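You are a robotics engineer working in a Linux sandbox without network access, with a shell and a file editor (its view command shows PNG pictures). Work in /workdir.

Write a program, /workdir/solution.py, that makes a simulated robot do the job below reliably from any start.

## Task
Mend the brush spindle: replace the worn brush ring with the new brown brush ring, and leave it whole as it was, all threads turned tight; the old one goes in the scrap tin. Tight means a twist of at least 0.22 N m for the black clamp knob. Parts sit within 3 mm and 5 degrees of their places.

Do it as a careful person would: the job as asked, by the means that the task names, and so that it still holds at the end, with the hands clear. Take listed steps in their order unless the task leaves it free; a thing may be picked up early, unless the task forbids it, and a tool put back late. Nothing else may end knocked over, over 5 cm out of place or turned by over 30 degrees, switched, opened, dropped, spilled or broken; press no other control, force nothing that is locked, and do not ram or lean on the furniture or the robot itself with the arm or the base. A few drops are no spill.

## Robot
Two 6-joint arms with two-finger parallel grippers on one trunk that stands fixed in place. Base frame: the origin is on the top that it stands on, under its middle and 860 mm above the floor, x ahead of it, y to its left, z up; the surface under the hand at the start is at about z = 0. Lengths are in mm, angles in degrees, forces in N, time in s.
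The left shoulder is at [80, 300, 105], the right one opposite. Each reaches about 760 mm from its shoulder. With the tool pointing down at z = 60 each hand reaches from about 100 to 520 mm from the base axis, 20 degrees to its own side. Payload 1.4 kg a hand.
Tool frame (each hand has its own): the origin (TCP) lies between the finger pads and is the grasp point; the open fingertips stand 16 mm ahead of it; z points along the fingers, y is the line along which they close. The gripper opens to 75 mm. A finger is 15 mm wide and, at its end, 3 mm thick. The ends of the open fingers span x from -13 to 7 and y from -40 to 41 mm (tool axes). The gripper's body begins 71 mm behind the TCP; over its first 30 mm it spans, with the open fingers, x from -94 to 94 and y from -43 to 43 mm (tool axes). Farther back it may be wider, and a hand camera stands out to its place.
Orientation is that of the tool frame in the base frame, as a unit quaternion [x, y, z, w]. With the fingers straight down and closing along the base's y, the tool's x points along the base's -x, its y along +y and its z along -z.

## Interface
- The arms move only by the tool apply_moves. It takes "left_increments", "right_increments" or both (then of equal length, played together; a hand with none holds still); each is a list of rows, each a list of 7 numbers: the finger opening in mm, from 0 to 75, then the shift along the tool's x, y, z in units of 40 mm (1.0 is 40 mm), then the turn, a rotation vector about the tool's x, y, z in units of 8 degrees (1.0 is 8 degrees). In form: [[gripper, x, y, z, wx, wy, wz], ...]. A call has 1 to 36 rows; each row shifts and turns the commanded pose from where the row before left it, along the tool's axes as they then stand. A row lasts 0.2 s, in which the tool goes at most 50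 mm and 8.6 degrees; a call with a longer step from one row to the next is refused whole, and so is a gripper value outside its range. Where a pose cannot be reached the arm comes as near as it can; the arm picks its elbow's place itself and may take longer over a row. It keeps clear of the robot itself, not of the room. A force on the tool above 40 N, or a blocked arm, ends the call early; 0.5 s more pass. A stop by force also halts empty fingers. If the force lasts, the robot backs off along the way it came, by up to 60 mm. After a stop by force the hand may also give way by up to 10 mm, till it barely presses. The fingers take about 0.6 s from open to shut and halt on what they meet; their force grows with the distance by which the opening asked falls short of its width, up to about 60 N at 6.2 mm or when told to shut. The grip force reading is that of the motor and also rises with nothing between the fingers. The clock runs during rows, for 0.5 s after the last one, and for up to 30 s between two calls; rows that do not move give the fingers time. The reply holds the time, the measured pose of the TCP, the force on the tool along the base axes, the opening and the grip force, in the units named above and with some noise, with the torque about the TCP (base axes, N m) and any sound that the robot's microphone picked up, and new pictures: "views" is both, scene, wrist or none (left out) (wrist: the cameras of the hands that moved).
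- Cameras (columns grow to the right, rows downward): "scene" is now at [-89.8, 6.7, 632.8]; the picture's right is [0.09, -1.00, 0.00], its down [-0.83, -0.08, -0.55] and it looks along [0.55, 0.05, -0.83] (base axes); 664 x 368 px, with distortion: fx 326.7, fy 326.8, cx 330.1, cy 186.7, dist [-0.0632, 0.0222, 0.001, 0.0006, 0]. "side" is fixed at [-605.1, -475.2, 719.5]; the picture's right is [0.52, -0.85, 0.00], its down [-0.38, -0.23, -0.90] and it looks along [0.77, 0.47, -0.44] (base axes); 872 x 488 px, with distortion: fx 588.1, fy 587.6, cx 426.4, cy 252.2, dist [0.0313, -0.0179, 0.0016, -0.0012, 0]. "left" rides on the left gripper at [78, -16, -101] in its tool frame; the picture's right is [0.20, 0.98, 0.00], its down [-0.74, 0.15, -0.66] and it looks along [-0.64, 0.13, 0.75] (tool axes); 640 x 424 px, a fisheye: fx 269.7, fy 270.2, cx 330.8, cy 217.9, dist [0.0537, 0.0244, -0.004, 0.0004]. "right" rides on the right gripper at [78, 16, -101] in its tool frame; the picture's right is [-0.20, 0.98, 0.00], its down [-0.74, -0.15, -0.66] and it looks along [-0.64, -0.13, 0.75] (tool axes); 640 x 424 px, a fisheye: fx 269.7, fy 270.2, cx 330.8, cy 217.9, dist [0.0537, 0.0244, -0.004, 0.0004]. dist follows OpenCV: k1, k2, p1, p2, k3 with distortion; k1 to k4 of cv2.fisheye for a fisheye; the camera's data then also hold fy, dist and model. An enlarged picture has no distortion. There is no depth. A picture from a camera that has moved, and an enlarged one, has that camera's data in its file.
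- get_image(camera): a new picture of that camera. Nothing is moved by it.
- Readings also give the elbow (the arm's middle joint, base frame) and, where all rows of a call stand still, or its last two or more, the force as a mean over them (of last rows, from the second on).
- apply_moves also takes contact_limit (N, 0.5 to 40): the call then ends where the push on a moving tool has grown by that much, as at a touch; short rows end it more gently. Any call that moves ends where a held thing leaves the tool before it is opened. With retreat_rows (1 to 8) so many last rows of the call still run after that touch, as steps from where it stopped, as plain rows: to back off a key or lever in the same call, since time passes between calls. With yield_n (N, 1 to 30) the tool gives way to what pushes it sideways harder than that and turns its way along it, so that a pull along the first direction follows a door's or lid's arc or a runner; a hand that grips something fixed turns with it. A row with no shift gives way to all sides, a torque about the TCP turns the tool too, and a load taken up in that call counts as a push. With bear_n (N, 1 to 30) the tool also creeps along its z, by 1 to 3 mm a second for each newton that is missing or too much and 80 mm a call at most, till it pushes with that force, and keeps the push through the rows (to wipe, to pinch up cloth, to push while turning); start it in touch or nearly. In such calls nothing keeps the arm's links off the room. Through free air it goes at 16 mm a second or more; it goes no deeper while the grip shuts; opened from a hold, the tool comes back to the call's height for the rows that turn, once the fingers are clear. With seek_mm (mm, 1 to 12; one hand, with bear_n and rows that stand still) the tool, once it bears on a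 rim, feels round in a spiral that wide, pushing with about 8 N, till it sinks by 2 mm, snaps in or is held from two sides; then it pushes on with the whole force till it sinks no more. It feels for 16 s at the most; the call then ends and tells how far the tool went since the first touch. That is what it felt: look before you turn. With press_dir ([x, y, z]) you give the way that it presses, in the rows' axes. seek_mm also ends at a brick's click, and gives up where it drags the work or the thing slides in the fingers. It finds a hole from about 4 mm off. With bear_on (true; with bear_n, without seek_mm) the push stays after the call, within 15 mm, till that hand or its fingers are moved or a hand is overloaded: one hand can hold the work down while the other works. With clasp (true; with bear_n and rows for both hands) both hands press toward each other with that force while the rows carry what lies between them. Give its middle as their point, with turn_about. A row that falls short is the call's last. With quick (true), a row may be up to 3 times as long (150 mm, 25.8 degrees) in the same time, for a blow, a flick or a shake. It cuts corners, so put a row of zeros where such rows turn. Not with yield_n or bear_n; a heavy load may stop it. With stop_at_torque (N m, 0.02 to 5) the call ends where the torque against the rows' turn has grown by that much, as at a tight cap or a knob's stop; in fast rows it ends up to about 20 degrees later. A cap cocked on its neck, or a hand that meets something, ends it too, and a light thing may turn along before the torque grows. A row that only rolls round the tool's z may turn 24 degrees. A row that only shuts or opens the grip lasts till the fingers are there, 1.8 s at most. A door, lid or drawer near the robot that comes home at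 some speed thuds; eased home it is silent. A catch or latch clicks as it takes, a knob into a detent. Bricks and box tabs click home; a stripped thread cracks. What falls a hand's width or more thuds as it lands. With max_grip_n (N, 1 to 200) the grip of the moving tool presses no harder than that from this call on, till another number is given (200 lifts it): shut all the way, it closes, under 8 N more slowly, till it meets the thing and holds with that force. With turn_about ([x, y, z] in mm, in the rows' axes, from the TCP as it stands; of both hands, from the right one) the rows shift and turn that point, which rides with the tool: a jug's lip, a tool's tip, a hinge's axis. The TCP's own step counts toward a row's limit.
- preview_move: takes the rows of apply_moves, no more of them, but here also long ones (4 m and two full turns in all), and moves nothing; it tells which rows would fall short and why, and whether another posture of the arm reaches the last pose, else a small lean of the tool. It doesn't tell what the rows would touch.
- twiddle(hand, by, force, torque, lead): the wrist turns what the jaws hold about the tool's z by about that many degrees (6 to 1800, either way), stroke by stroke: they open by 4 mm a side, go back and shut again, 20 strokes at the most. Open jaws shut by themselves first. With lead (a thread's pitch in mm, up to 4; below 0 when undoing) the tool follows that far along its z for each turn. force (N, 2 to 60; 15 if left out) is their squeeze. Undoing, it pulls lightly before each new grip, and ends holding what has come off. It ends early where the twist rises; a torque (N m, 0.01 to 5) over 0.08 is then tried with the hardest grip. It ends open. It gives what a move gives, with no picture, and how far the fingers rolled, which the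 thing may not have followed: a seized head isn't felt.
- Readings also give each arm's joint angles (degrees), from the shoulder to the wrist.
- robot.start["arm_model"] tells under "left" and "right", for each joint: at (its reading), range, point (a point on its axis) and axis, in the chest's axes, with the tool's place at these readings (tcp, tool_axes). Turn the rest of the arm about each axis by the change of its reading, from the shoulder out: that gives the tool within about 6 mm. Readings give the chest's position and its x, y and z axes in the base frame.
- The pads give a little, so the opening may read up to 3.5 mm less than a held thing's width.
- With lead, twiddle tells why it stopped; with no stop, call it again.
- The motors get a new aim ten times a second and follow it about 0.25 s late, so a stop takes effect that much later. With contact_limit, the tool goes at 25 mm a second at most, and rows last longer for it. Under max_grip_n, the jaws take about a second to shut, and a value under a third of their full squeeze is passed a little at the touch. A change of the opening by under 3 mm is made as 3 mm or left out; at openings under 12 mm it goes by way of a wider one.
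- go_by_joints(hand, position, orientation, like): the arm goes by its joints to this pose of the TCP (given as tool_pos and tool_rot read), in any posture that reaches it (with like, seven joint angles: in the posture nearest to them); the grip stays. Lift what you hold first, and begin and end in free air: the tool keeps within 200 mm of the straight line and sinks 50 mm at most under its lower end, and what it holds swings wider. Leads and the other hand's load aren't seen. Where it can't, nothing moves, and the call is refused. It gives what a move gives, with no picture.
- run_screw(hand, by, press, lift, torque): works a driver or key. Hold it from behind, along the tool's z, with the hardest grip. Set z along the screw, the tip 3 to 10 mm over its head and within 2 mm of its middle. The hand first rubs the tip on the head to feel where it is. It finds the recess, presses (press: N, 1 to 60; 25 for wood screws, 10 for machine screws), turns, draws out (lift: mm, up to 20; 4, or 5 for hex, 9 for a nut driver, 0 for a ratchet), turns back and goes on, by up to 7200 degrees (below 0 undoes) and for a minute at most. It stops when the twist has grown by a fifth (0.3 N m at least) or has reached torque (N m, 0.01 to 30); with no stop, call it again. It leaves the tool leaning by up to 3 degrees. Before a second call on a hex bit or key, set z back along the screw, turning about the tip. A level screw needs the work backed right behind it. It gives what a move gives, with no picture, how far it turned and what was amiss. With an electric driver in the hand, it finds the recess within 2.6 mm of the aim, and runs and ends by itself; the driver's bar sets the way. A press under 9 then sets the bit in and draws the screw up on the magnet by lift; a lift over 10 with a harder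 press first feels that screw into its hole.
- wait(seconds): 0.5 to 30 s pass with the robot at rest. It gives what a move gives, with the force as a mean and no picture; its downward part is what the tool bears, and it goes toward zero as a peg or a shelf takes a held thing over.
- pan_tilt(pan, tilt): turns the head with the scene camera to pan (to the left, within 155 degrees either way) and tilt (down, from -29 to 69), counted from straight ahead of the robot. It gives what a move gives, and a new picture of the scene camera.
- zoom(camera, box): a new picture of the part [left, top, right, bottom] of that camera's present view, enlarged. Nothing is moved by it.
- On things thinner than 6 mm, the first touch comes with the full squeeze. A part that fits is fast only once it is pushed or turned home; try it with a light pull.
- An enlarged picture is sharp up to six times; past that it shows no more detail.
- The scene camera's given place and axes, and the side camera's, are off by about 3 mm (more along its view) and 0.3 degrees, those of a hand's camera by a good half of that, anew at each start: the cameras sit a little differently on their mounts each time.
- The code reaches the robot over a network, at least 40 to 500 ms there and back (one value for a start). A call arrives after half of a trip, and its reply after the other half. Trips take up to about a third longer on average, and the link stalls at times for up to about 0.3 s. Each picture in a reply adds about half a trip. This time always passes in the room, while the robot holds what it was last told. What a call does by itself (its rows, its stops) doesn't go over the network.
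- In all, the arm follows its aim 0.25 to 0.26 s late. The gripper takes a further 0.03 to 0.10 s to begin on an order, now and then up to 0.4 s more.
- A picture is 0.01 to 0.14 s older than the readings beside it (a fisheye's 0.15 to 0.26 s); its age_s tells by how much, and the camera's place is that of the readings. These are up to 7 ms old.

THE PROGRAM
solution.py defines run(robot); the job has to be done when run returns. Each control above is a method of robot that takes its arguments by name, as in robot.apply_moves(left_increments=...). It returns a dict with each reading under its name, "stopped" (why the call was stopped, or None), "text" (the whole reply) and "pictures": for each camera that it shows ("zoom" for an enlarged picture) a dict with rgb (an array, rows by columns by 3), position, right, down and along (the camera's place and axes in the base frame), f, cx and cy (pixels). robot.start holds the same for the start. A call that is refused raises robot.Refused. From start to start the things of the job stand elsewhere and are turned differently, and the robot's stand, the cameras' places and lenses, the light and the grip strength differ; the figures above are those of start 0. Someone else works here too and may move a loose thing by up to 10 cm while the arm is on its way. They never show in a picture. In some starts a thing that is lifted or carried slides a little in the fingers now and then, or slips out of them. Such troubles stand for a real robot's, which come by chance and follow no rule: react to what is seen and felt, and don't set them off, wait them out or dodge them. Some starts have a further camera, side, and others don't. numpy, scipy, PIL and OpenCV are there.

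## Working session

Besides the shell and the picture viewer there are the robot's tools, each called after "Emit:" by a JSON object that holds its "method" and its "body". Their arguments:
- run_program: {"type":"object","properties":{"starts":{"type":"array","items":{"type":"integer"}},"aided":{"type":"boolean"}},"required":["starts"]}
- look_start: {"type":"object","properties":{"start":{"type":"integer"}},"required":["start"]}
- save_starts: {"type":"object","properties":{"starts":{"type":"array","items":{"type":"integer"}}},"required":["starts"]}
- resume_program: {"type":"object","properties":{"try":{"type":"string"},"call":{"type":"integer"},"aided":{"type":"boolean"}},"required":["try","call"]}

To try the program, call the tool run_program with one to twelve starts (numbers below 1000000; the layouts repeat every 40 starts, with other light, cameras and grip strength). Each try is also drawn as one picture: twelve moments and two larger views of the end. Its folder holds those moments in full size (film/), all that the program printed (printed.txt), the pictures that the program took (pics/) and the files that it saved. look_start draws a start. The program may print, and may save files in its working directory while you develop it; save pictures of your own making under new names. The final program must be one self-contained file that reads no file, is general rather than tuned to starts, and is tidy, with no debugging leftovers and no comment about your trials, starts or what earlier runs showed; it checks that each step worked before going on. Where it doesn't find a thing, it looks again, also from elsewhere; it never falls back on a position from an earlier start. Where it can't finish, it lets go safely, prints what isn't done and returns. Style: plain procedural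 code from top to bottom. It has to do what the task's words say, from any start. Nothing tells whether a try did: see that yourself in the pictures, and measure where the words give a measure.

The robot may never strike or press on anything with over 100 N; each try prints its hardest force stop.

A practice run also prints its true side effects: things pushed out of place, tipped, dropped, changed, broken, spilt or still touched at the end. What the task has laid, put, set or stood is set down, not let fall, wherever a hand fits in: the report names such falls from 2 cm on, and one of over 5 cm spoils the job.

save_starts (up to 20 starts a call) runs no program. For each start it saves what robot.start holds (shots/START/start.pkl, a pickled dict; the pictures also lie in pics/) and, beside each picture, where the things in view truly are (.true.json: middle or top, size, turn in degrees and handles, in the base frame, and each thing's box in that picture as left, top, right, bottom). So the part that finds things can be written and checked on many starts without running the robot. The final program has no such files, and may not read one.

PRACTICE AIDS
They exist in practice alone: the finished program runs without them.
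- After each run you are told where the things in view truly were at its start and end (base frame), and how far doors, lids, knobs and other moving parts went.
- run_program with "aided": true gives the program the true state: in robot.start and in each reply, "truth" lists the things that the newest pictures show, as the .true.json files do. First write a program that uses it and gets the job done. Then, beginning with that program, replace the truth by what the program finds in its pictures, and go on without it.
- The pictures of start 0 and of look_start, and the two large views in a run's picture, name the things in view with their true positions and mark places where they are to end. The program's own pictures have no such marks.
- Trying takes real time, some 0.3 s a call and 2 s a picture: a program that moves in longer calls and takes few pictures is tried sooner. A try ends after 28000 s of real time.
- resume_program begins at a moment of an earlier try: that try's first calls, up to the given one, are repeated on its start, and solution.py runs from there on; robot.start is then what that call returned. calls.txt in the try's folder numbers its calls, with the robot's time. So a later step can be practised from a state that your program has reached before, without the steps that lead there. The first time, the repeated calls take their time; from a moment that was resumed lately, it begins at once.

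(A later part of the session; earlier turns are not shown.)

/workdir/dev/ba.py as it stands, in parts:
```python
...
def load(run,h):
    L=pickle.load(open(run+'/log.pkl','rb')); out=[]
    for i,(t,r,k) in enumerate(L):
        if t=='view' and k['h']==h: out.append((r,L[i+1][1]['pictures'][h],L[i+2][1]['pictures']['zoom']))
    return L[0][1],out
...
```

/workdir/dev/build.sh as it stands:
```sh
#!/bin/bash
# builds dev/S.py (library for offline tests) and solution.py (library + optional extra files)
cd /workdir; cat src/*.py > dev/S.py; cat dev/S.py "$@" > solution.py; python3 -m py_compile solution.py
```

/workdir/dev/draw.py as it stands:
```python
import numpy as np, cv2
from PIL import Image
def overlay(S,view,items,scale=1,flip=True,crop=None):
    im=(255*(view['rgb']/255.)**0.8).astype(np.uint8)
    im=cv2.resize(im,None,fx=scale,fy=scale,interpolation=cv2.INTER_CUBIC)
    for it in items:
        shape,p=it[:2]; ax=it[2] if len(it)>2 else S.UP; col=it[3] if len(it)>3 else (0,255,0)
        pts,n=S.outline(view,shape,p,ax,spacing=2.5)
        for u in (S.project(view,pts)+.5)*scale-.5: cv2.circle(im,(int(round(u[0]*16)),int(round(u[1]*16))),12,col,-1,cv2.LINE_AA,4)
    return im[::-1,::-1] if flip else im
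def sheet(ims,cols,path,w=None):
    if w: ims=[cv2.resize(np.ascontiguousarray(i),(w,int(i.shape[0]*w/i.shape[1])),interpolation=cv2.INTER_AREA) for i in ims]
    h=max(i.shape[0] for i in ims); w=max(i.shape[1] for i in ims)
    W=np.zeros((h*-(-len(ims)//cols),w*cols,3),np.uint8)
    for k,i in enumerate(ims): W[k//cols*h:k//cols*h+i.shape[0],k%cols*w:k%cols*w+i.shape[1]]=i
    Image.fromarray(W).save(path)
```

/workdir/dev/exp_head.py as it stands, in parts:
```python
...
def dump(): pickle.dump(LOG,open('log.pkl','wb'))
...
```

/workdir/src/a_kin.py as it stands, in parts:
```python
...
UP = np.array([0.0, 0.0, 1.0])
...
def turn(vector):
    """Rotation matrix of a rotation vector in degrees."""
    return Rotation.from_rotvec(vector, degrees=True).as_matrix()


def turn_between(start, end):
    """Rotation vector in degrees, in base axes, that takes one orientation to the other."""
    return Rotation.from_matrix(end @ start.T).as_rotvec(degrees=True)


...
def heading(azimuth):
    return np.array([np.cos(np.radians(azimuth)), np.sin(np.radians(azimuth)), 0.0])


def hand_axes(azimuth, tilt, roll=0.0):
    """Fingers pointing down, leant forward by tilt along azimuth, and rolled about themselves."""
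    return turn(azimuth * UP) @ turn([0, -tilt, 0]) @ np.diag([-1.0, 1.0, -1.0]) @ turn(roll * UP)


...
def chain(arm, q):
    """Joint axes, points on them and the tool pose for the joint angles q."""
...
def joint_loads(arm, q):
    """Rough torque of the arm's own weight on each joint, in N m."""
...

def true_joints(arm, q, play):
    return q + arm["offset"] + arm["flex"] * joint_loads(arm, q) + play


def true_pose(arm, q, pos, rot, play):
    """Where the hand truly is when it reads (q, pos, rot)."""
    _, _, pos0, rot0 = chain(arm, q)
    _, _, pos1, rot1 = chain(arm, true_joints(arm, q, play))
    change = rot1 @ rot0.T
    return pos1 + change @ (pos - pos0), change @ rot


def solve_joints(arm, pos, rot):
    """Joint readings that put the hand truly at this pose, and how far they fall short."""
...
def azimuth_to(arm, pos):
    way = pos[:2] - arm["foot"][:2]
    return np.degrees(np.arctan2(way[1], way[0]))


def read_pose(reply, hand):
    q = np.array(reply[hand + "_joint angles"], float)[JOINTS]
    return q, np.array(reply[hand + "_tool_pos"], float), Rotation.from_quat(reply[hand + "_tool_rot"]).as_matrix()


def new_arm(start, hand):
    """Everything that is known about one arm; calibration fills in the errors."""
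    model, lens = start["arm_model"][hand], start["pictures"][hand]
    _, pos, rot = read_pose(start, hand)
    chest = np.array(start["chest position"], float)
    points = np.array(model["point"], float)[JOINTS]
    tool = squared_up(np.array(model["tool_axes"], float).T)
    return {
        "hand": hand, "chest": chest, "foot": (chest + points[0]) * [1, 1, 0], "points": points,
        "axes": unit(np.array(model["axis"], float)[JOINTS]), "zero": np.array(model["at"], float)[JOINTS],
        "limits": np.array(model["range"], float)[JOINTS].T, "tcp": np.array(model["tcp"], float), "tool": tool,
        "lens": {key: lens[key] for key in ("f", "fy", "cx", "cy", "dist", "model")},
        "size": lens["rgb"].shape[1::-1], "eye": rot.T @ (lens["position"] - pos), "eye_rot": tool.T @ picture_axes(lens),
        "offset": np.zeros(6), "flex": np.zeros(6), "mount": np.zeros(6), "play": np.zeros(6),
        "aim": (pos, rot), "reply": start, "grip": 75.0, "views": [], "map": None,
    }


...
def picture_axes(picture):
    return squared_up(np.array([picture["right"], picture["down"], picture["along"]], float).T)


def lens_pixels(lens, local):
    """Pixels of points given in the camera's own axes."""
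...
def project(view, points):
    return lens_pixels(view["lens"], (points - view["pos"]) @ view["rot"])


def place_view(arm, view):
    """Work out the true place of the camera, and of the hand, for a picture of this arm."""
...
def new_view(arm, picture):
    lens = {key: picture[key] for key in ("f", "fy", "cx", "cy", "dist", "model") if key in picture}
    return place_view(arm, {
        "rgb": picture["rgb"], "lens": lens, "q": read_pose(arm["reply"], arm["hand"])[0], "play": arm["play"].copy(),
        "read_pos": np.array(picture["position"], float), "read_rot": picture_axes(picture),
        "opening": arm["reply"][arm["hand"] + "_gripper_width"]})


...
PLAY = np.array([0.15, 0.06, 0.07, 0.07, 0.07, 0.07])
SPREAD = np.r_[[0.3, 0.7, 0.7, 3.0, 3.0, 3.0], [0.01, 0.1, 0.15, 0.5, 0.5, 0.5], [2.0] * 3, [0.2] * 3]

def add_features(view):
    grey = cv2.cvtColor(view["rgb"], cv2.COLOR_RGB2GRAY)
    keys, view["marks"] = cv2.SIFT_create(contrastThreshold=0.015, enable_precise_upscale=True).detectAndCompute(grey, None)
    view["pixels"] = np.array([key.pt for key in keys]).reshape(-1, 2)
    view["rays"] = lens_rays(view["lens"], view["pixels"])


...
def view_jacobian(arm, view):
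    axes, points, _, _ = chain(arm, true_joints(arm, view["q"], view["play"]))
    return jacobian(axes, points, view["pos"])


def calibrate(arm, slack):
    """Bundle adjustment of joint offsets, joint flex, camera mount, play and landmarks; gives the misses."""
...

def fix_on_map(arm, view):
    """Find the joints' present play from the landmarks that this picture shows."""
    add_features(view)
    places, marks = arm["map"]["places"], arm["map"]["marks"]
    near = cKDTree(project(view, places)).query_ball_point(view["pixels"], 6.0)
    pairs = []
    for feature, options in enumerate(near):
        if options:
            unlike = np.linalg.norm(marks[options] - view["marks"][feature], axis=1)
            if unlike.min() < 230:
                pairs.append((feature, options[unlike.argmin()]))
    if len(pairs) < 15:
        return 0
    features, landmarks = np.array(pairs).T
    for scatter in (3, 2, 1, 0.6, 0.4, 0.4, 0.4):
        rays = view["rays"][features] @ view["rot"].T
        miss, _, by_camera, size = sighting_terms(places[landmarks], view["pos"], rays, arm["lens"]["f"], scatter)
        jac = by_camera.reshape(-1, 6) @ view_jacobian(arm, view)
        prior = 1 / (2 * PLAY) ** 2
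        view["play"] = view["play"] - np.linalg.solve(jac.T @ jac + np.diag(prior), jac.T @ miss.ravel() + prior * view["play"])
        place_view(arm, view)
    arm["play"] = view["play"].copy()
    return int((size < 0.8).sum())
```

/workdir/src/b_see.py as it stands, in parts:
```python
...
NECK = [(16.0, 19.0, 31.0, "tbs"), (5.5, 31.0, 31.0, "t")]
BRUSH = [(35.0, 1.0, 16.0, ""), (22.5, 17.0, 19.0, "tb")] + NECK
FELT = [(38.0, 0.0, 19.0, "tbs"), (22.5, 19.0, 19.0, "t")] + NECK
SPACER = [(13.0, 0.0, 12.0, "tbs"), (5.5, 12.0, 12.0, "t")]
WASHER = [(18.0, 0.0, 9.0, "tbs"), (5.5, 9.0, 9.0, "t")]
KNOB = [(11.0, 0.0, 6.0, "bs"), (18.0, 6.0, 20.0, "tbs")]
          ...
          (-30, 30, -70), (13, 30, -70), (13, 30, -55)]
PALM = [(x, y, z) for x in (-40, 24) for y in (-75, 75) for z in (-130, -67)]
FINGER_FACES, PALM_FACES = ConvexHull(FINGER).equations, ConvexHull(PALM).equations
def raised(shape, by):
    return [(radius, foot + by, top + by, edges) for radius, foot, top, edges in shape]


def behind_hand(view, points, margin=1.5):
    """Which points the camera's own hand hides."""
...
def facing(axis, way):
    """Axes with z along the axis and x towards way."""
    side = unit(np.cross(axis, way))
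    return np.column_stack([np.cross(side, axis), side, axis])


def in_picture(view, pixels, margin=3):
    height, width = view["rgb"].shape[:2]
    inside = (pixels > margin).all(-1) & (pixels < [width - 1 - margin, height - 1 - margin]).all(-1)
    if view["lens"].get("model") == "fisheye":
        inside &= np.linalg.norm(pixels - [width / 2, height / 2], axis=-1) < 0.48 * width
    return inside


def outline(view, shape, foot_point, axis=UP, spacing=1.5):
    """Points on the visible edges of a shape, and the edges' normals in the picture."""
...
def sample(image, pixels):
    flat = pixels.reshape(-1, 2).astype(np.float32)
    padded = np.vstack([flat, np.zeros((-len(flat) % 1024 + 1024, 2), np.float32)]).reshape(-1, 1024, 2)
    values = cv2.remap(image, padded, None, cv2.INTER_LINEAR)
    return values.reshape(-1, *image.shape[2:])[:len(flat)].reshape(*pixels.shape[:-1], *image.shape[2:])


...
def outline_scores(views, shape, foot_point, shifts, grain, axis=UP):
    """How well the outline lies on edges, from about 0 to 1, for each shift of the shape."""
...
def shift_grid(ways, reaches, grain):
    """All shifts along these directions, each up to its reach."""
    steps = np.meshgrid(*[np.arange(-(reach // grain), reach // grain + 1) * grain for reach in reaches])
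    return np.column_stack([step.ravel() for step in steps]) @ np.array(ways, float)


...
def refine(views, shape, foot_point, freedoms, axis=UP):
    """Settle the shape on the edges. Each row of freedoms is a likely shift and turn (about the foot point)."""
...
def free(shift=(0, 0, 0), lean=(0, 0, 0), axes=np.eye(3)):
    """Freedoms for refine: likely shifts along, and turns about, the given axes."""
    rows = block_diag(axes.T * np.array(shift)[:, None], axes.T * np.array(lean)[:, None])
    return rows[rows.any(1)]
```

View /workdir/view/a.png

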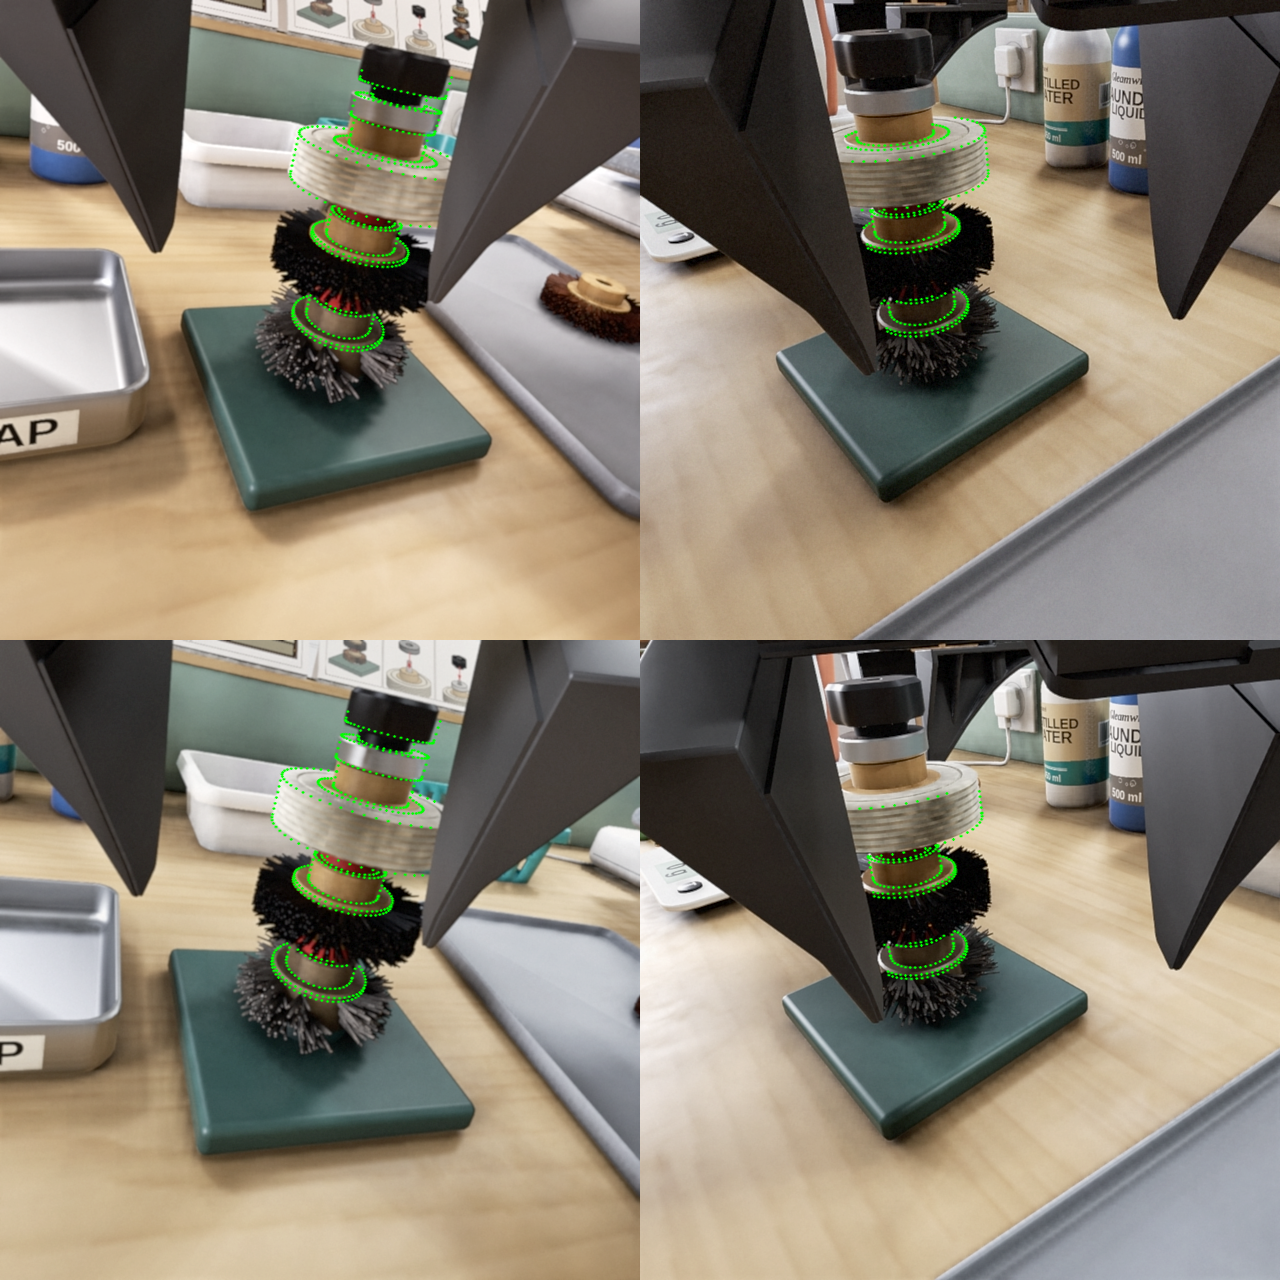

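```bash
cd /workdir
python3 - <<'EOF'
s=open('src/b_see.py').read()
s=s.replace("for x in (-40, 24) for y in (-75, 75) for z in (-130, -67)","for x in (-40, 13) for y in (-75, 75) for z in (-130, -68)")
s=s.replace('(22.5, 17.0, 19.0, "tb")','(22.4, 17.4, 19.0, "tb")').replace('[(38.0, 0.0, 19.0, "tbs"), (22.5, 19.0, 19.0, "t")]','[(38.0, 0.6, 18.6, "tbs"), (22.0, 19.2, 19.2, "t")]')
open('src/b_see.py','w').write(s)
s=open('src/a_kin.py').read()
s=s.replace('''SPREAD = np.r_[[0.3, 0.7, 0.7, 3.0, 3.0, 3.0], [0.01, 0.1, 0.15, 0.5, 0.5, 0.5], [2.0] * 3, [0.2] * 3]''','''SPREAD = np.r_[[0.3, 0.5, 0.5, 3.0, 3.0, 3.0], [0.01, 0.03, 0.04, 0.15, 0.15, 0.15], [2.0] * 3, [0.2] * 3]
USUAL_FLEX = np.array([0.0, 0.04, 0.03, 0.2, 0.2, 0.2])''')
s=s.replace('return q + arm["offset"] + arm["flex"] * joint_loads(arm, q) + play','return q + arm["offset"] + (USUAL_FLEX + arm["flex"]) * joint_loads(arm, q) + play')
open('src/a_kin.py','w').write(s)
EOF
cat > src/c_move.py <<'EOF'


# ---------------------------------------------------------------- moving and looking

def hand_pose(arm):
    """True pose of the tool at the last reading."""
    q, pos, rot = read_pose(arm["reply"], arm["hand"])
    view = {"q": q, "play": arm["play"], "read_pos": pos + rot @ arm["eye"], "read_rot": rot @ arm["eye_rot"]}
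    place_view(arm, view)
    return view["tool_pos"], view["tool_rot"]


def reading_for(arm, pos, rot):
    """The pose that the arm reads when its tool truly has this one."""
    q, _ = solve_joints(arm, pos, rot)
    _, _, read_pos, read_rot = chain(arm, q)
    _, _, true_pos, true_rot = chain(arm, true_joints(arm, q, arm["play"]))
    return read_pos + pos - true_pos, rot @ true_rot.T @ read_rot


def reachable(arm, pos, rot):
    return solve_joints(arm, pos, rot)[1] < 1.0


def opening(arm):
    return arm["reply"][arm["hand"] + "_gripper_width"]


def note_reply(arm, reply, aim=None):
    """Keep the readings. Where the commanded pose isn't known, it is taken to be the read one."""
    arm["reply"] = reply
    arm["aim"] = aim if aim is not None and not reply["stopped"] else read_pose(reply, arm["hand"])[1:]
    return reply


def play_rows(robot, arm, aims, step=30.0, still=1, **options):
    """Lead the commanded pose through these poses, in rows of at most `step` mm."""
    (pos, rot), rows = arm["aim"], []
    for next_pos, next_rot in aims:
        spin = rot.T @ turn_between(rot, next_rot)
        count = int(np.ceil(max(np.linalg.norm(next_pos - pos) / step, np.linalg.norm(spin) / 7, 1e-6)))
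        for _ in range(count):
            rows.append([arm["grip"], *(rot.T @ (next_pos - pos) / count / 40), *(spin / count / 8)])
            rot = rot @ turn(spin / count)
        pos = next_pos
    rows = np.array(rows + [[arm["grip"], 0, 0, 0, 0, 0, 0]] * still, float).tolist()
    for first in range(0, len(rows), 36):
        reply = robot.apply_moves(**{arm["hand"] + "_increments": rows[first:first + 36]}, **options)
        if reply["stopped"]:
            break
    return note_reply(arm, reply, (pos, rot))


def move(robot, arm, *poses, **options):
    """Go through these true poses of the tool."""
    return play_rows(robot, arm, [reading_for(arm, *pose) for pose in poses], **options)


def nudge(robot, arm, shift, spin=np.zeros(3), **options):
    pos, rot = arm["aim"]
    return play_rows(robot, arm, [(pos + shift, turn(spin) @ rot)], **options)


def settle(robot, arm, pos, rot, within=0.5, tries=6):
    """Work off what friction and sag leave between the tool and this true pose; gives the miss."""
    for attempt in range(tries + 1):
        now, now_rot = hand_pose(arm)
        miss, spin = pos - now, turn_between(now_rot, rot)
        if attempt == tries or (np.linalg.norm(miss) < within and np.linalg.norm(spin) < 0.5):
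            return miss
        nudge(robot, arm, 0.8 * miss, 0.6 * spin, still=0)


def set_grip(robot, arm, width, **options):
    arm["grip"] = float(width)
    return play_rows(robot, arm, [], still=3, **options)


def snapshot(robot, arm):
    """A new picture of the hand camera; it also tells the present play of the joints."""
    view = new_view(arm, robot.get_image(camera=arm["hand"])["pictures"][arm["hand"]])
    if arm["map"] is None:
        add_features(view)
    else:
        view["landmarks"] = fix_on_map(arm, view)
    return view


def close_up(robot, arm, centre, half_width, half_height):
    """An enlarged picture of the upright box about centre, or None where that is out of view."""
    pos, rot = hand_pose(arm)
    whole = {"lens": arm["lens"], "pos": pos + rot @ arm["eye"], "rot": rot @ arm["eye_rot"]}
    across = facing(UP, whole["pos"] - centre)
    corners = [centre + half_width * way + rise * UP for way in (*across.T[:2], *-across.T[:2]) for rise in (-half_height, half_height)]
    pixels = project(whole, np.array(corners))
    low, high = np.clip([pixels.min(0), pixels.max(0)], 0, arm["size"]).astype(int).tolist()
    if min(high[0] - low[0], high[1] - low[1]) < 20:
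        return None
    return new_view(arm, robot.zoom(camera=arm["hand"], box=low + high)["pictures"]["zoom"])


# ---------------------------------------------------------------- the survey of the bench

# Reach from the arm's foot, swing towards the robot's middle, height, tilt, extra yaw and roll.
SURVEY = [(260, 5, 215, 25, 0, 0), (210, 30, 220, 22, 10, 25), (230, 60, 220, 22, -10, -25), (340, 68, 225, 25, -20, 10),
          (370, 42, 225, 28, 15, -45), (340, 15, 220, 28, 25, 45), (280, 40, 240, 42, 0, 0), (300, 25, 215, 20, -15, -15)]
REST = (250, -5, 215, 25, 0, 0)
CELL = 2.0
BENCH = np.stack(np.meshgrid(np.arange(60, 560, CELL), np.arange(-420, 480, CELL), [0.0], indexing="ij"), -1)[:, :, 0]


def polar_pose(arm, reach, swing, height, tilt, yaw, roll):
    inward = -np.sign(arm["foot"][1])
    return arm["foot"] + reach * heading(inward * swing) + height * UP, hand_axes(inward * (swing + yaw), tilt, inward * roll)


def top_view(views, height):
    """The bench from above, as the median of these pictures, and the number of pictures for each cell."""
    points, layers = BENCH.reshape(-1, 3) + height * UP, []
    for view in views:
        pixels, way = project(view, points), view["pos"] - points
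        seen = in_picture(view, pixels) & (way[:, 2] > 0.3 * np.linalg.norm(way, axis=1))
        seen[seen] = ~behind_hand(view, points[seen], 3)
        layers.append(np.where(seen[:, None], sample(view["rgb"], pixels), np.float32(np.inf)))
    layers = np.sort(layers, axis=0)
    count = np.isfinite(layers[..., 0]).sum(0)
    middle = (layers[np.maximum(count - 1, 0) // 2, np.arange(len(points))] + layers[count // 2, np.arange(len(points))]) / 2
    return np.where(count[:, None] > 0, middle, 0).reshape(BENCH.shape), count.reshape(BENCH.shape[:2])


def square_mean(image, side):
    cells = int(side / CELL) // 2 * 2 + 1
    return cv2.blur(np.float32(image), (cells, cells), borderType=cv2.BORDER_CONSTANT)


def find_plate(arm):
    """The middle of the stand's dark green plate, with bright bench all round it, and how well it fits."""
    colours, count = top_view(arm["views"], PLATE_TOP)
    red, green, blue = colours.transpose(2, 0, 1)
    is_green = (green > 1.12 * red + 2) & (green > 0.8 * blue) & (green < 130) & (count > 0)
    inner, outer = square_mean(is_green, 120), square_mean(is_green, 160)
    score = inner - (outer * 160 ** 2 - inner * 120 ** 2) / (160 ** 2 - 120 ** 2)
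    return BENCH.reshape(-1, 3)[score.argmax()], score.max()


PLATE_TOP = 12.0
STACK = (raised(BRUSH, 24) + raised(SPACER, 55) + raised(BRUSH, 67) + raised(SPACER, 98) + raised(FELT, 110)
         + raised(WASHER, 141) + raised(KNOB, 150))


def look_pose(arm, target, back, height, tilt, swing=0.0):
    """A pose `back` mm short of the target, as seen from the arm's foot but swung round the target."""
    azimuth = azimuth_to(arm, target) + swing
    return (target - back * heading(azimuth)) * [1, 1, 0] + height * UP, hand_axes(azimuth, tilt)


def survey(robot, arm):
    """Calibrate the arm and find the stand; gives the foot of the spindle."""
    for entry in SURVEY:
        move(robot, arm, polar_pose(arm, *entry))
        arm["views"].append(snapshot(robot, arm))
    for slack in (0.12, 0.02):
        calibrate(arm, slack)
    stand, fit = find_plate(arm)
    print("plate", stand, fit)
    move(robot, arm, look_pose(arm, stand, 80, 215, 28))
    close = []
    for back, height, tilt, swing in ((75, 190, 22, -30), (85, 120, 25, -15), (90, 100, 22, 20), (70, 160, 18, 35), (60, 195, 28, 0)):
        move(robot, arm, look_pose(arm, stand, back, height, tilt, swing))
        arm["views"].append(snapshot(robot, arm))
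        close.append((arm["views"][-1], close_up(robot, arm, stand + 105 * UP, 45, 75)))
    calibrate(arm, 0.008)
    for whole, view in close:
        view["play"] = whole["play"]
        place_view(arm, view)
    views = [view for _, view in close]
    shifts = shift_grid(np.eye(3), (20, 20, 8), 2.0)
    scores = outline_scores(views, STACK, stand, shifts, 2.0)
    stand, _, support = refine(views, STACK, stand + shifts[scores.argmax()], free((3, 3, 3)))
    print("stack", stand, scores.max(), support, arm["offset"], arm["flex"], arm["mount"], refine(views, STACK, stand, free((3, 3, 3), (1, 1, 0)))[1] * 57.3)
    arm["stand"] = stand
EOF
cat > dev/harness.py <<'EOF'


# ---- development harness
import builtins, pickle, time, traceback, os
np.set_printoptions(precision=2, suppress=True, linewidth=220)
_log = open('log.txt', 'w')
_T = {'clock': 0, 'n': 0, 'truth': {}}
def print(*a):
    builtins.print('[%d %.0fs]' % (_T['n'], _T['clock']), *[round(float(x), 2) if isinstance(x, (float, np.floating)) else x for x in a], file=_log); _log.flush()
def strip(o):
    if isinstance(o, dict): return {k: strip(v) for k, v in o.items() if not isinstance(k, tuple)}
    if isinstance(o, list): return [strip(v) for v in o]
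    if isinstance(o, tuple): return tuple(strip(v) for v in o)
    return o
def save(name, o): pickle.dump(strip(o), open(name + '.pkl', 'wb'))
class Spy:
    def __init__(s, r): s.r = r; s.start = r.start; s.Refused = r.Refused; s.f = open('trace.txt', 'w')
    def __getattr__(s, name):
        def call(**kw):
            _T['n'] += 1
            r = getattr(s.r, name)(**kw)
            _T['clock'] = r.get('clock', _T['clock'])
            for t in r.get('truth') or []:
                if 'centre' in t: _T['truth'][t['name'], t['centre'][2] if 'spacer' in t['name'] else 0] = (t['centre'], t.get('yaw'), t.get('tilt'), _T['n'])
            h = kw.get('hand') or ('left' if 'left_increments' in kw else 'right')
            if h + '_tool_pos' in r:
                extra = [l for l in r['text'].split('\n') if not l.startswith(('left_', 'right_', 'chest', 'clock', 'head', 'left joints', 'right joints'))]
                builtins.print(_T['n'], name, h, {k: (v if 'incre' not in k else len(v)) for k, v in kw.items()}, 't', r['clock'], r[h + '_tool_pos'], 'F', r[h + '_contact_force'], 'M', r[h + '_moment'], 'w', r[h + '_gripper_width'], r[h + '_grip_force'], 'q', r[h + '_joint angles'], extra, file=s.f); s.f.flush()
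            _T['last'] = r
            return r
        return call
def truth(robot, cam, *names):
    r = robot.get_image(camera=cam)
    for t in r.get('truth') or []:
        if any(n in t['name'] for n in names): print('   TRUTH', t['name'], t.get('centre'), 'yaw', t.get('yaw'), 'tilt', t.get('tilt'))
    return r
_main = globals().get('run')
def run(robot):
    try: (globals().get('experiment') or _main)(Spy(robot))
    except Exception: print(traceback.format_exc()); raise
EOF
cat > dev/e1.py <<'EOF'
def experiment(robot):
    arms = {h: new_arm(robot.start, h) for h in ('left', 'right')}
    for arm in arms.values(): move(robot, arm, polar_pose(arm, *REST))
    for h in ('right','left'):
        arm = arms[h]
        survey(robot, arm)
        if h=='right': move(robot, arm, polar_pose(arm, *REST))
    save('arms', arms)
    arm = arms['left']; S = arm['stand']; az = azimuth_to(arm, S)
    for z,tl in ((200,12),(190,6)):
        move(robot, arm, (S + z*UP, hand_axes(az, tl)))
        print(settle(robot, arm, S + z*UP, hand_axes(az, tl)))
    for z in (175,170,165,160): print(z, solve_joints(arm, S+z*UP, hand_axes(az,0)))
    save('arms', arms)
EOF
dev/build.sh dev/harness.py dev/e1.py
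```

```text
(no output)
```

Emit:
{"method": "run_program", "body": {"starts": [11], "aided": true}}

```text
start 11: the program ran to its end; ended at 97 s after 75 calls; force stops 0; side effects: none; picture: runs/006_start11/film.png
truly, at the start (base frame, mm): polisher spindle stand middle [295.0, 75.0, 80.0], turned -90.0 degrees; brown brush ring middle [285.0, -182.0, 20.0], turned -87.0 degrees; black brush ring middle [295.0, 75.0, 82.0], turned -90.0 degrees; felt buffing ring middle [295.0, 75.0, 125.0], turned -90.0 degrees; steel clamp washer middle [295.0, 75.0, 145.0], turned -90.0 degrees; black clamp knob middle [295.0, 75.0, 160.0], turned -90.0 degrees; worn brush ring middle [295.0, 75.0, 40.0], turned -90.0 degrees; scrap top [340.0, 225.0, 4.0], turned -90.0 degrees; scrap tin middle [340.0, 225.0, 14.0], turned -90.0 degrees; kitchen scale middle [320.0, 390.0, 9.0], turned -90.0 degrees; nail brush middle [520.0, 410.0, 18.0], turned 100.0 degrees; kitchen scale tare button middle [234.0, 335.0, 19.0], slid to -0.0 (shut 0.0, open 2.0); peg jaw middle [562.0, -254.0, 9.0], turned to -0.0 degrees (shut 0.0, open 17.0); sprung peg middle [571.0, -251.0, 9.0], turned 93.0 degrees; peg jaw middle [584.0, -253.0, 9.0], turned to -0.0 degrees (shut 0.0, open 17.0); sprung peg middle [593.0, -251.0, 9.0], turned 87.0 degrees
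truly, at the end (base frame, mm): polisher spindle stand middle [295.0, 75.0, 80.0], turned -90.0 degrees; brown brush ring middle [285.0, -182.0, 20.0], turned -87.0 degrees; black brush ring middle [295.0, 75.0, 82.0], turned -90.0 degrees; felt buffing ring middle [295.0, 75.0, 125.0], turned -90.0 degrees; steel clamp washer middle [295.0, 75.0, 145.0], turned -90.0 degrees; black clamp knob middle [295.0, 75.0, 160.0], turned -90.0 degrees; worn brush ring middle [295.0, 75.0, 40.0], turned -90.0 degrees; scrap top [340.0, 225.0, 4.0], turned -90.0 degrees; scrap tin middle [340.0, 225.0, 14.0], turned -90.0 degrees; brush tray middle [278.0, -135.0, 7.0], turned -87.0 degrees; steam press heat dial middle [232.0, -555.0, 36.0], turned to 0.0 degrees (shut 0.0, open 270.0); kitchen scale tare button middle [234.0, 335.0, 19.0], slid to -0.0 (shut 0.0, open 2.0); laundry tablet middle [568.0, 22.0, 10.0], turned 92.0 degrees; lid middle [620.0, 180.0, 201.0], turned -90.0 degrees; laundry tablet middle [567.0, -25.0, 10.0], turned 88.0 degrees; peg jaw middle [562.0, -254.0, 9.0], turned to -0.0 degrees (shut 0.0, open 17.0)
truly, parts that move: kitchen scale tare button slides from 0 (shut) to 2 (open) mm: -0 at the start, -0 to -0 on the way, -0 at the end; peg jaw turns from 0 (shut) to 17 (open) degrees: -0 at the start, -0 to -0 on the way, -0 at the end; peg jaw turns from 0 (shut) to 17 (open) degrees: -0 at the start, -0 to -0 on the way, -0 at the end; peg jaw turns from 0 (shut) to 17 (open) degrees: -0 at the start, -0 to -0 on the way, -0 at the end; steam press heat dial turns from 0 (shut) to 270 (open) degrees: 0 at the start, 0 to 0 on the way, 0 at the end; peg jaw turns from 0 (shut) to 17 (open) degrees: -0 at the start, -0 to -0 on the way, -0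 at the end
```

```bash
cd /workdir; cat runs/006_start11/log.txt; tail -12 runs/006_start11/trace.txt | cut -c1-220; python3 - <<'EOF'
import sys,pickle; sys.path[:0]=['dev']
import S; from S import *; from draw import *
A=pickle.load(open('runs/006_start11/arms.pkl','rb'))
ims=[top_view(a['views'],2)[0].astype(np.uint8)[::-1,::-1] for a in A.values()]
sheet(ims,2,'view/a.png',w=600)
print([[v.get('landmarks') for v in a['views']] for a in A.values()])
EOF
```

```text
[18 25s] plate [304.  74.   0.] 0.52
[34 41s] stack [310.3   78.09  -3.74] 0.51 0.2 [-0.    0.17  0.12 -3.8  -0.91  0.47] [ 0.    0.02  0.01 -0.01  0.13  0.  ] [ 0.89  0.29 -2.75  0.09  0.13  0.09] [ 0.86 -0.19 57.29]
[51 68s] plate [272.  76.   0.] 0.56
[67 84s] stack [272.56  77.36   7.44] 0.6 0.26 [-0.   -0.25 -0.17  6.48  1.07  0.25] [ 0.   -0.   -0.   -0.12  0.13  0.  ] [ 2.43  2.49 -3.57  0.07  0.2   0.1 ] [ 0.12  0.08 57.3 ]
[69 91s] [-0.21 -0.38  0.09]
[75 96s] [ 0.38 -0.17  0.24]
[75 96s] 175 (array([46.2 , 19.65, 68.16, 85.66, 88.89, -0.28]), np.float64(0.0023427710728197147))
[75 96s] 170 (array([46.2 , 19.31, 69.82, 84.35, 88.89, -0.28]), np.float64(0.0011506954800619149))
[75 96s] 165 (array([46.2 , 18.99, 71.41, 83.07, 88.89, -0.28]), np.float64(0.0004901243698222928))
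[75 96s] 160 (array([46.2 , 18.72, 72.95, 81.81, 88.89, -0.28]), np.float64(0.0001972441297727782))
56 apply_moves left {'left_increments': 4} t 77.1 [251.6, 130.9, 130.0] F [0.1, 0.5, 0.0] M [0.02, -0.02, 0.0] w 75.1 0.0 q [38.0, -22.4, 0.0, 123.9, 48.8, 79.1, -21.5] []
59 apply_moves left {'left_increments': 7} t 79.7 [202.9, 91.3, 108.5] F [0.3, 0.0, 0.8] M [0.0, 0.02, 0.0] w 75.1 0.1 q [57.3, -20.0, 0.0, 126.2, 47.8, 99.8, 28.5] []
62 apply_moves left {'left_increments': 4} t 81.8 [216.4, 65.3, 163.3] F [-1.7, 1.2, -0.5] M [-0.03, 0.0, 0.0] w 75.1 0.2 q [56.9, -8.2, 0.0, 103.5, 65.4, 101.4, 43.6] []
65 apply_moves left {'left_increments': 7} t 84.4 [246.7, 98.1, 206.1] F [-0.4, -0.5, 0.1] M [-0.02, -0.01, 0.01] w 75.1 0.1 q [46.7, -18.9, 0.0, 105.5, 59.0, 89.1, -0.1] []
68 apply_moves left {'left_increments': 4} t 90.1 [289.9, 56.0, 209.5] F [-1.8, 0.4, -3.3] M [-0.02, -0.01, 0.03] w 75.1 0.0 q [46.1, 9.3, 0.0, 74.7, 77.3, 88.7, -0.4] []
69 apply_moves left {'left_increments': 1} t 91.0 [290.1, 56.5, 210.0] F [0.4, -0.1, -0.9] M [-0.01, -0.03, 0.03] w 75.1 0.0 q [46.0, 9.3, 0.0, 74.5, 77.5, 88.7, -0.4] []
70 apply_moves left {'left_increments': 2} t 92.0 [289.2, 56.2, 196.5] F [0.4, -0.3, -1.6] M [-0.01, -0.07, 0.0] w 75.1 0.0 q [46.2, 14.3, 0.0, 71.1, 81.9, 88.8, -0.4] []
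71 apply_moves left {'left_increments': 1} t 93.0 [290.7, 56.4, 197.8] F [-2.2, 1.9, -1.3] M [-0.01, -0.03, 0.01] w 75.1 0.1 q [46.1, 14.7, 0.0, 70.1, 82.5, 89.0, 0.0] []
72 apply_moves left {'left_increments': 1} t 93.9 [289.5, 55.3, 197.8] F [0.6, -0.3, 0.9] M [0.0, -0.01, -0.01] w 75.1 0.0 q [46.4, 14.9, 0.0, 70.0, 82.7, 89.0, 0.1] []
73 apply_moves left {'left_increments': 1} t 94.7 [289.9, 55.5, 196.9] F [0.8, -0.4, 0.2] M [0.03, 0.0, 0.0] w 75.1 0.0 q [46.3, 14.9, 0.0, 70.1, 82.6, 89.0, -0.3] []
74 apply_moves left {'left_increments': 1} t 95.6 [290.1, 55.7, 196.9] F [0.5, 0.9, 0.9] M [0.0, 0.0, 0.03] w 75.1 0.1 q [46.3, 14.9, 0.0, 70.1, 82.6, 89.0, -0.3] []
75 apply_moves left {'left_increments': 1} t 96.5 [289.4, 56.2, 196.9] F [0.8, -0.4, 0.5] M [0.0, -0.01, 0.04] w 75.1 0.1 q [46.3, 14.8, 0.0, 70.3, 82.6, 89.0, -0.3] []
[[None, None, None, None, None, None, None, None, 96, 40, 21, 39, 92], [None, None, None, None, None, None, None, None, 39, 39, 49, 46, 44]]
```

View /workdir/view/a.png

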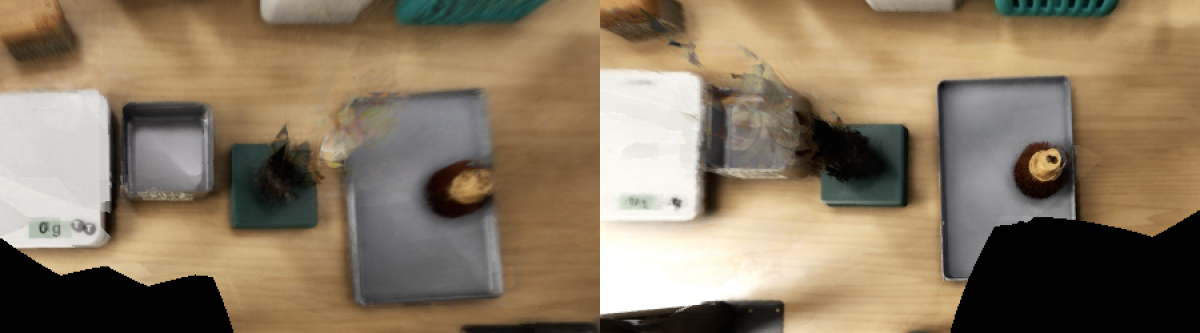

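```bash
cd /workdir; cat > dev/t_model.py <<'EOF'
import sys,time,pickle; sys.path[:0]=['dev']
import S; from S import *
np.set_printoptions(precision=2,suppress=True,linewidth=200)
sets=[(k,a) for k,a in pickle.load(open('runs/006_start11/arms.pkl','rb')).items()]+[(k,a[0]) for k,a in pickle.load(open('dev/cal005.pkl','rb')).items()]
print(pickle.load(open('shots/11/start.pkl','rb'))['arm_model']['left'])
for k,arm in sets:
    # free the poses: very loose play
    S.PLAY=np.ones(6)*1.5
    V=arm['views']
    p0=np.array([v['play'] for v in V]); 
    sz=calibrate(arm,0.008)
    P=np.array([v['pos'] for v in V]); C=np.array([v['rot'] for v in V]); P0=np.array([v['read_pos'] for v in V]); C0=np.array([v['read_rot'] for v in V])
    c0=P0.mean(0)
    def model(x,mode):
        out=[]
        for v in V:
            q=v['q']; _,_,a,A=chain(arm,q); fl=(USUAL_FLEX+x[19:25])*joint_loads(arm,q)
            _,_,b,B=chain(arm,q+x[7:13]+fl)
            if mode: b=chain(arm,q+x[25:31]+fl)[2]
            ch=B@A.T; R=ch@v['read_rot']; out.append((b+ch@(v['read_pos']-a)+R@x[13:16],R@turn(x[16:19])))
        return np.array([o[0] for o in out]),np.array([o[1] for o in out])
    def res(x,mode,full=False):
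        G=turn(x[:3]); Pm,Cm=model(x,mode)
        d=np.c_[(P-c0)@G.T*(1+x[6])+c0+x[3:6]-Pm,Rotation.from_matrix(G@C@Cm.transpose(0,2,1)).as_rotvec(degrees=True)]
        if full: return d
        return np.r_[(d/[.5,.5,.5,.08,.08,.12]).ravel(),x[7:13]/4,x[13:16]/2,x[16:19]/.2,x[19:25]/[.01,.03,.04,.15,.15,.15],x[25:31]/3]
    print(k,'orig play std',p0.std(0))
    for mode in (0,1):
        s=least_squares(res,np.zeros(31),args=(mode,)); x=s.x
        print('  mode',mode,'cost %.1f'%s.cost,'scale %.3f'%x[6],'rot',x[7:13],'pos',x[25:31],'mount',x[13:19],'rms',res(x,mode,True).std(0))
EOF
python3 dev/t_model.py
```

```text
{'at': [0.37, 25.66, 0.01, 78.59, 76.87, 89.8, 0.38], 'range': [[-148.0, 173.0], [-88.0, 118.0], [0.0, 0.0], [2.0, 175.0], [-88.0, 88.0], [2.0, 178.0], [-118.0, 118.0]], 'point': [[60.0, 300.0, -40.9], [80.0, 299.8, 0.0], [80.0, 299.8, 0.0], [194.3, 299.1, 238.0], [446.5, 297.5, 235.9], [484.6, 297.3, 161.1], [444.4, 297.4, 126.6]], 'axis': [[0.0, 0.0, -1.0], [0.0064, 1.0, 0.0], [0.0, 0.0, 0.0], [0.0064, 1.0, 0.0], [0.0064, 1.0, 0.0], [0.9998, -0.0064, -0.0194], [0.0194, 0.0033, 0.9998]], 'slides': [False, False, False, False, False, False, False], 'tcp': [397.9, 297.0, -3.5], 'tool_axes': [[-0.9998, -0.0001, 0.0194], [-0.0002, 1.0, -0.0033], [-0.0194, -0.0033, -0.9998]]}
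left orig play std [0.12 0.02 0.02 0.03 0.07 0.08]
  mode 0 cost 35.3 scale -0.002 rot [-0.   -0.38 -0.1   6.43  1.06  0.26] pos [0. 0. 0. 0. 0. 0.] mount [ 2.76  1.51 -2.7   0.08  0.2   0.1 ] rms [0.53 0.31 0.31 0.07 0.05 0.15]
  mode 1 cost 35.9 scale -0.002 rot [-0.1   1.98  1.98  1.98  1.05  0.28] pos [ 0.05 -0.38 -0.08  6.4   1.27 -1.73] mount [ 1.27  1.2  -2.93  0.08  0.18  0.13] rms [0.54 0.31 0.28 0.07 0.05 0.15]
right orig play std [0.09 0.02 0.02 0.03 0.04 0.04]
  mode 0 cost 24.4 scale 0.003 rot [-0.   -0.07  0.32 -3.78 -0.99  0.48] pos [0. 0. 0. 0. 0. 0.] mount [ 0.93  0.14 -2.07  0.13  0.06  0.03] rms [0.35 0.4  0.38 0.05 0.07 0.09]
  mode 1 cost 24.2 scale 0.002 rot [-0.09 -1.17 -1.17 -1.17 -1.    0.36] pos [ 0.05  0.01  0.28 -3.61 -1.02  1.07] mount [ 0.45  0.42 -1.96  0.14  0.07  0.06] rms [0.36 0.4  0.35 0.05 0.07 0.09]
('runs/005_start0', 'left') orig play std [0.1  0.02 0.02 0.03 0.03 0.03]
  mode 0 cost 10.8 scale 0.007 rot [-0.   -0.03 -0.01  0.9   0.69  1.59] pos [0. 0. 0. 0. 0. 0.] mount [ 2.31 -0.68 -2.27 -0.01  0.04 -0.03] rms [0.24 0.2  0.16 0.02 0.03 0.08]
  mode 1 cost 9.9 scale 0.007 rot [0.14 0.29 0.29 0.29 0.65 1.74] pos [-0.08  0.16 -0.19  1.11  0.79 -0.72] mount [ 1.02 -0.9  -2.53 -0.01  0.04  0.01] rms [0.22 0.18 0.16 0.02 0.03 0.08]
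('runs/005_start0', 'right') orig play std [0.1  0.03 0.02 0.02 0.03 0.02]
  mode 0 cost 16.0 scale -0.004 rot [ 0.    0.15 -0.06  3.12  1.05  1.15] pos [0. 0. 0. 0. 0. 0.] mount [-0.58  0.58  1.25 -0.16 -0.11 -0.08] rms [0.36 0.27 0.2  0.03 0.03 0.09]
  mode 1 cost 16.0 scale -0.002 rot [-0.11  1.06  1.06  1.06  1.05  1.16] pos [ 0.06 -0.16  0.23  2.71  1.31  0.02] mount [ 0.18  0.25  1.05 -0.16 -0.1  -0.08] rms [0.37 0.27 0.19 0.03 0.03 0.09]
('runs/005_start5', 'left') orig play std [0.11 0.02 0.03 0.02 0.03 0.03]
  mode 0 cost 11.2 scale 0.003 rot [-0.    0.01 -0.05  0.69 -0.87  0.7 ] pos [0. 0. 0. 0. 0. 0.] mount [ 0.5   0.3  -1.53 -0.01  0.11  0.08] rms [0.2  0.19 0.18 0.02 0.02 0.1 ]
  mode 1 cost 11.0 scale 0.004 rot [-0.14  0.21  0.21  0.21 -0.88  0.71] pos [ 0.08 -0.34  0.31  0.28 -0.73  0.2 ] mount [ 0.08  0.12 -1.69 -0.01  0.09  0.08] rms [0.19 0.19 0.17 0.02 0.02 0.1 ]
('runs/005_start5', 'right') orig play std [0.11 0.02 0.02 0.02 0.03 0.03]
  mode 0 cost 23.8 scale 0.007 rot [-0.   -0.26  0.63  2.97  0.29  3.98] pos [0. 0. 0. 0. 0. 0.] mount [ 2.02  1.49 -2.66  0.02  0.05  0.  ] rms [0.49 0.31 0.2  0.02 0.03 0.11]
  mode 1 cost 24.6 scale 0.008 rot [0.12 1.11 1.11 1.11 0.31 3.94] pos [-0.07 -0.38  0.76  2.78 -0.19  3.82] mount [ 2.08  1.26 -2.83  0.01  0.04  0.01] rms [0.49 0.3  0.2  0.03 0.03 0.11]
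```

```bash
cd /workdir
python3 - <<'EOF'
s=open('src/a_kin.py').read()
s=s.replace('''def true_joints(arm, q, play):
    return q + arm["offset"] + (USUAL_FLEX + arm["flex"]) * joint_loads(arm, q) + play
''','''def true_chain(arm, q, play):
    """Like chain, but as the arm truly stands at the readings q."""
    axes, points, tcp, rot = chain(arm, q + arm["offset"] + (USUAL_FLEX + arm["flex"]) * joint_loads(arm, q) + play)
    return axes, points + arm["shift"], tcp + arm["shift"], rot
''')
s=s.replace('chain(arm, true_joints(arm, q, play))','true_chain(arm, q, play)').replace('chain(arm, true_joints(arm, q, arm["play"]))','true_chain(arm, q, arm["play"])').replace('chain(arm, true_joints(arm, view["q"], view["play"]))','true_chain(arm, view["q"], view["play"])')
s=s.replace('"play": np.zeros(6),\n','"play": np.zeros(6), "shift": np.zeros(3),\n')
s=s.replace('''def fix_on_map(''','''def rebase(arm, by):
    """Shift the calibrated frame, whose origin the pictures alone leave open."""
    arm["shift"], arm["foot"] = arm["shift"] + by, arm["foot"] + by * [1, 1, 0]
    arm["map"]["places"] = arm["map"]["places"] + by
    for view in arm["views"]:
        place_view(arm, view)


def fix_on_map(''')
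open('src/a_kin.py','w').write(s)
s=open('src/c_move.py').read()
s=s.replace('chain(arm, true_joints(arm, q, arm["play"]))','true_chain(arm, q, arm["play"])')
s=s.replace('''    stand, fit = find_plate(arm)
''','''    q, pos, rot = read_pose(robot.start, arm["hand"])
    rebase(arm, pos - true_pose(arm, q, pos, rot, np.zeros(6))[0])
    stand, fit = find_plate(arm)
''')
s=s.replace('''    arm["stand"] = stand
''','''    rebase(arm, -stand[2] * UP)
    arm["stand"] = stand * [1, 1, 0]
''')
open('src/c_move.py','w').write(s)
EOF
cat >> dev/harness.py <<'EOF'
def load(path): return pickle.load(open('/workdir/runs/' + path + '.pkl', 'rb'))
def sidepic(robot, name, centre, half=60, cam='side'):
    c = robot.start0[cam] if hasattr(robot, 'start0') and False else robot.get_image(camera=cam)['pictures'][cam]
    loc = (np.array(centre) - c['position']) @ picture_axes(c); u = lens_pixels({k: c[k] for k in ('f', 'cx', 'cy')}, loc); r = half * c['f'] / loc[2]
    z = robot.zoom(camera=cam, box=[int(u[0] - 1.7 * r), int(u[1] - r), int(u[0] + 1.7 * r), int(u[1] + r)])
    cv2.imwrite(name + '.png', z['pictures']['zoom']['rgb'][..., ::-1])
    for t in z.get('truth') or []:
        if 'centre' in t and any(k in t['name'] for k in ('clamp', 'stand')): print('   TRUTH', name, t['name'], t['centre'], t.get('yaw'), t.get('tilt'))
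EOF
cat > dev/e2.py <<'EOF'
def experiment(robot):
    arms = load('006_start11/arms')
    for h,a in arms.items():
        a['shift']=np.zeros(3); rebase(a, np.array([295,75,0])-a['stand']); a['stand']=np.array([295.,75,0]); a['reply']=robot.start
    arm = arms['left']; S = arm['stand']; az = azimuth_to(arm, S); R=hand_axes(az,0)
    v=snapshot(robot,arm); print(v['landmarks'],arm['play'])
    set_grip(robot,arm,55)
    move(robot, arm, (S + 170*UP, R),step=8)
    print(settle(robot, arm, S + 170*UP, R))
    sidepic(robot,'a',S+160*UP)
    for i in range(5):
        r=robot.twiddle(hand='left',by=-360,force=20,lead=-1.5); note_reply(arm,r); print(hand_pose(arm)[0], opening(arm))
        sidepic(robot,'b%d'%i,S+160*UP)
        if r['left_grip_force']>5: break
    save('arms', arms)
EOF
dev/build.sh dev/harness.py dev/e2.py
```

```text
(no output)
```

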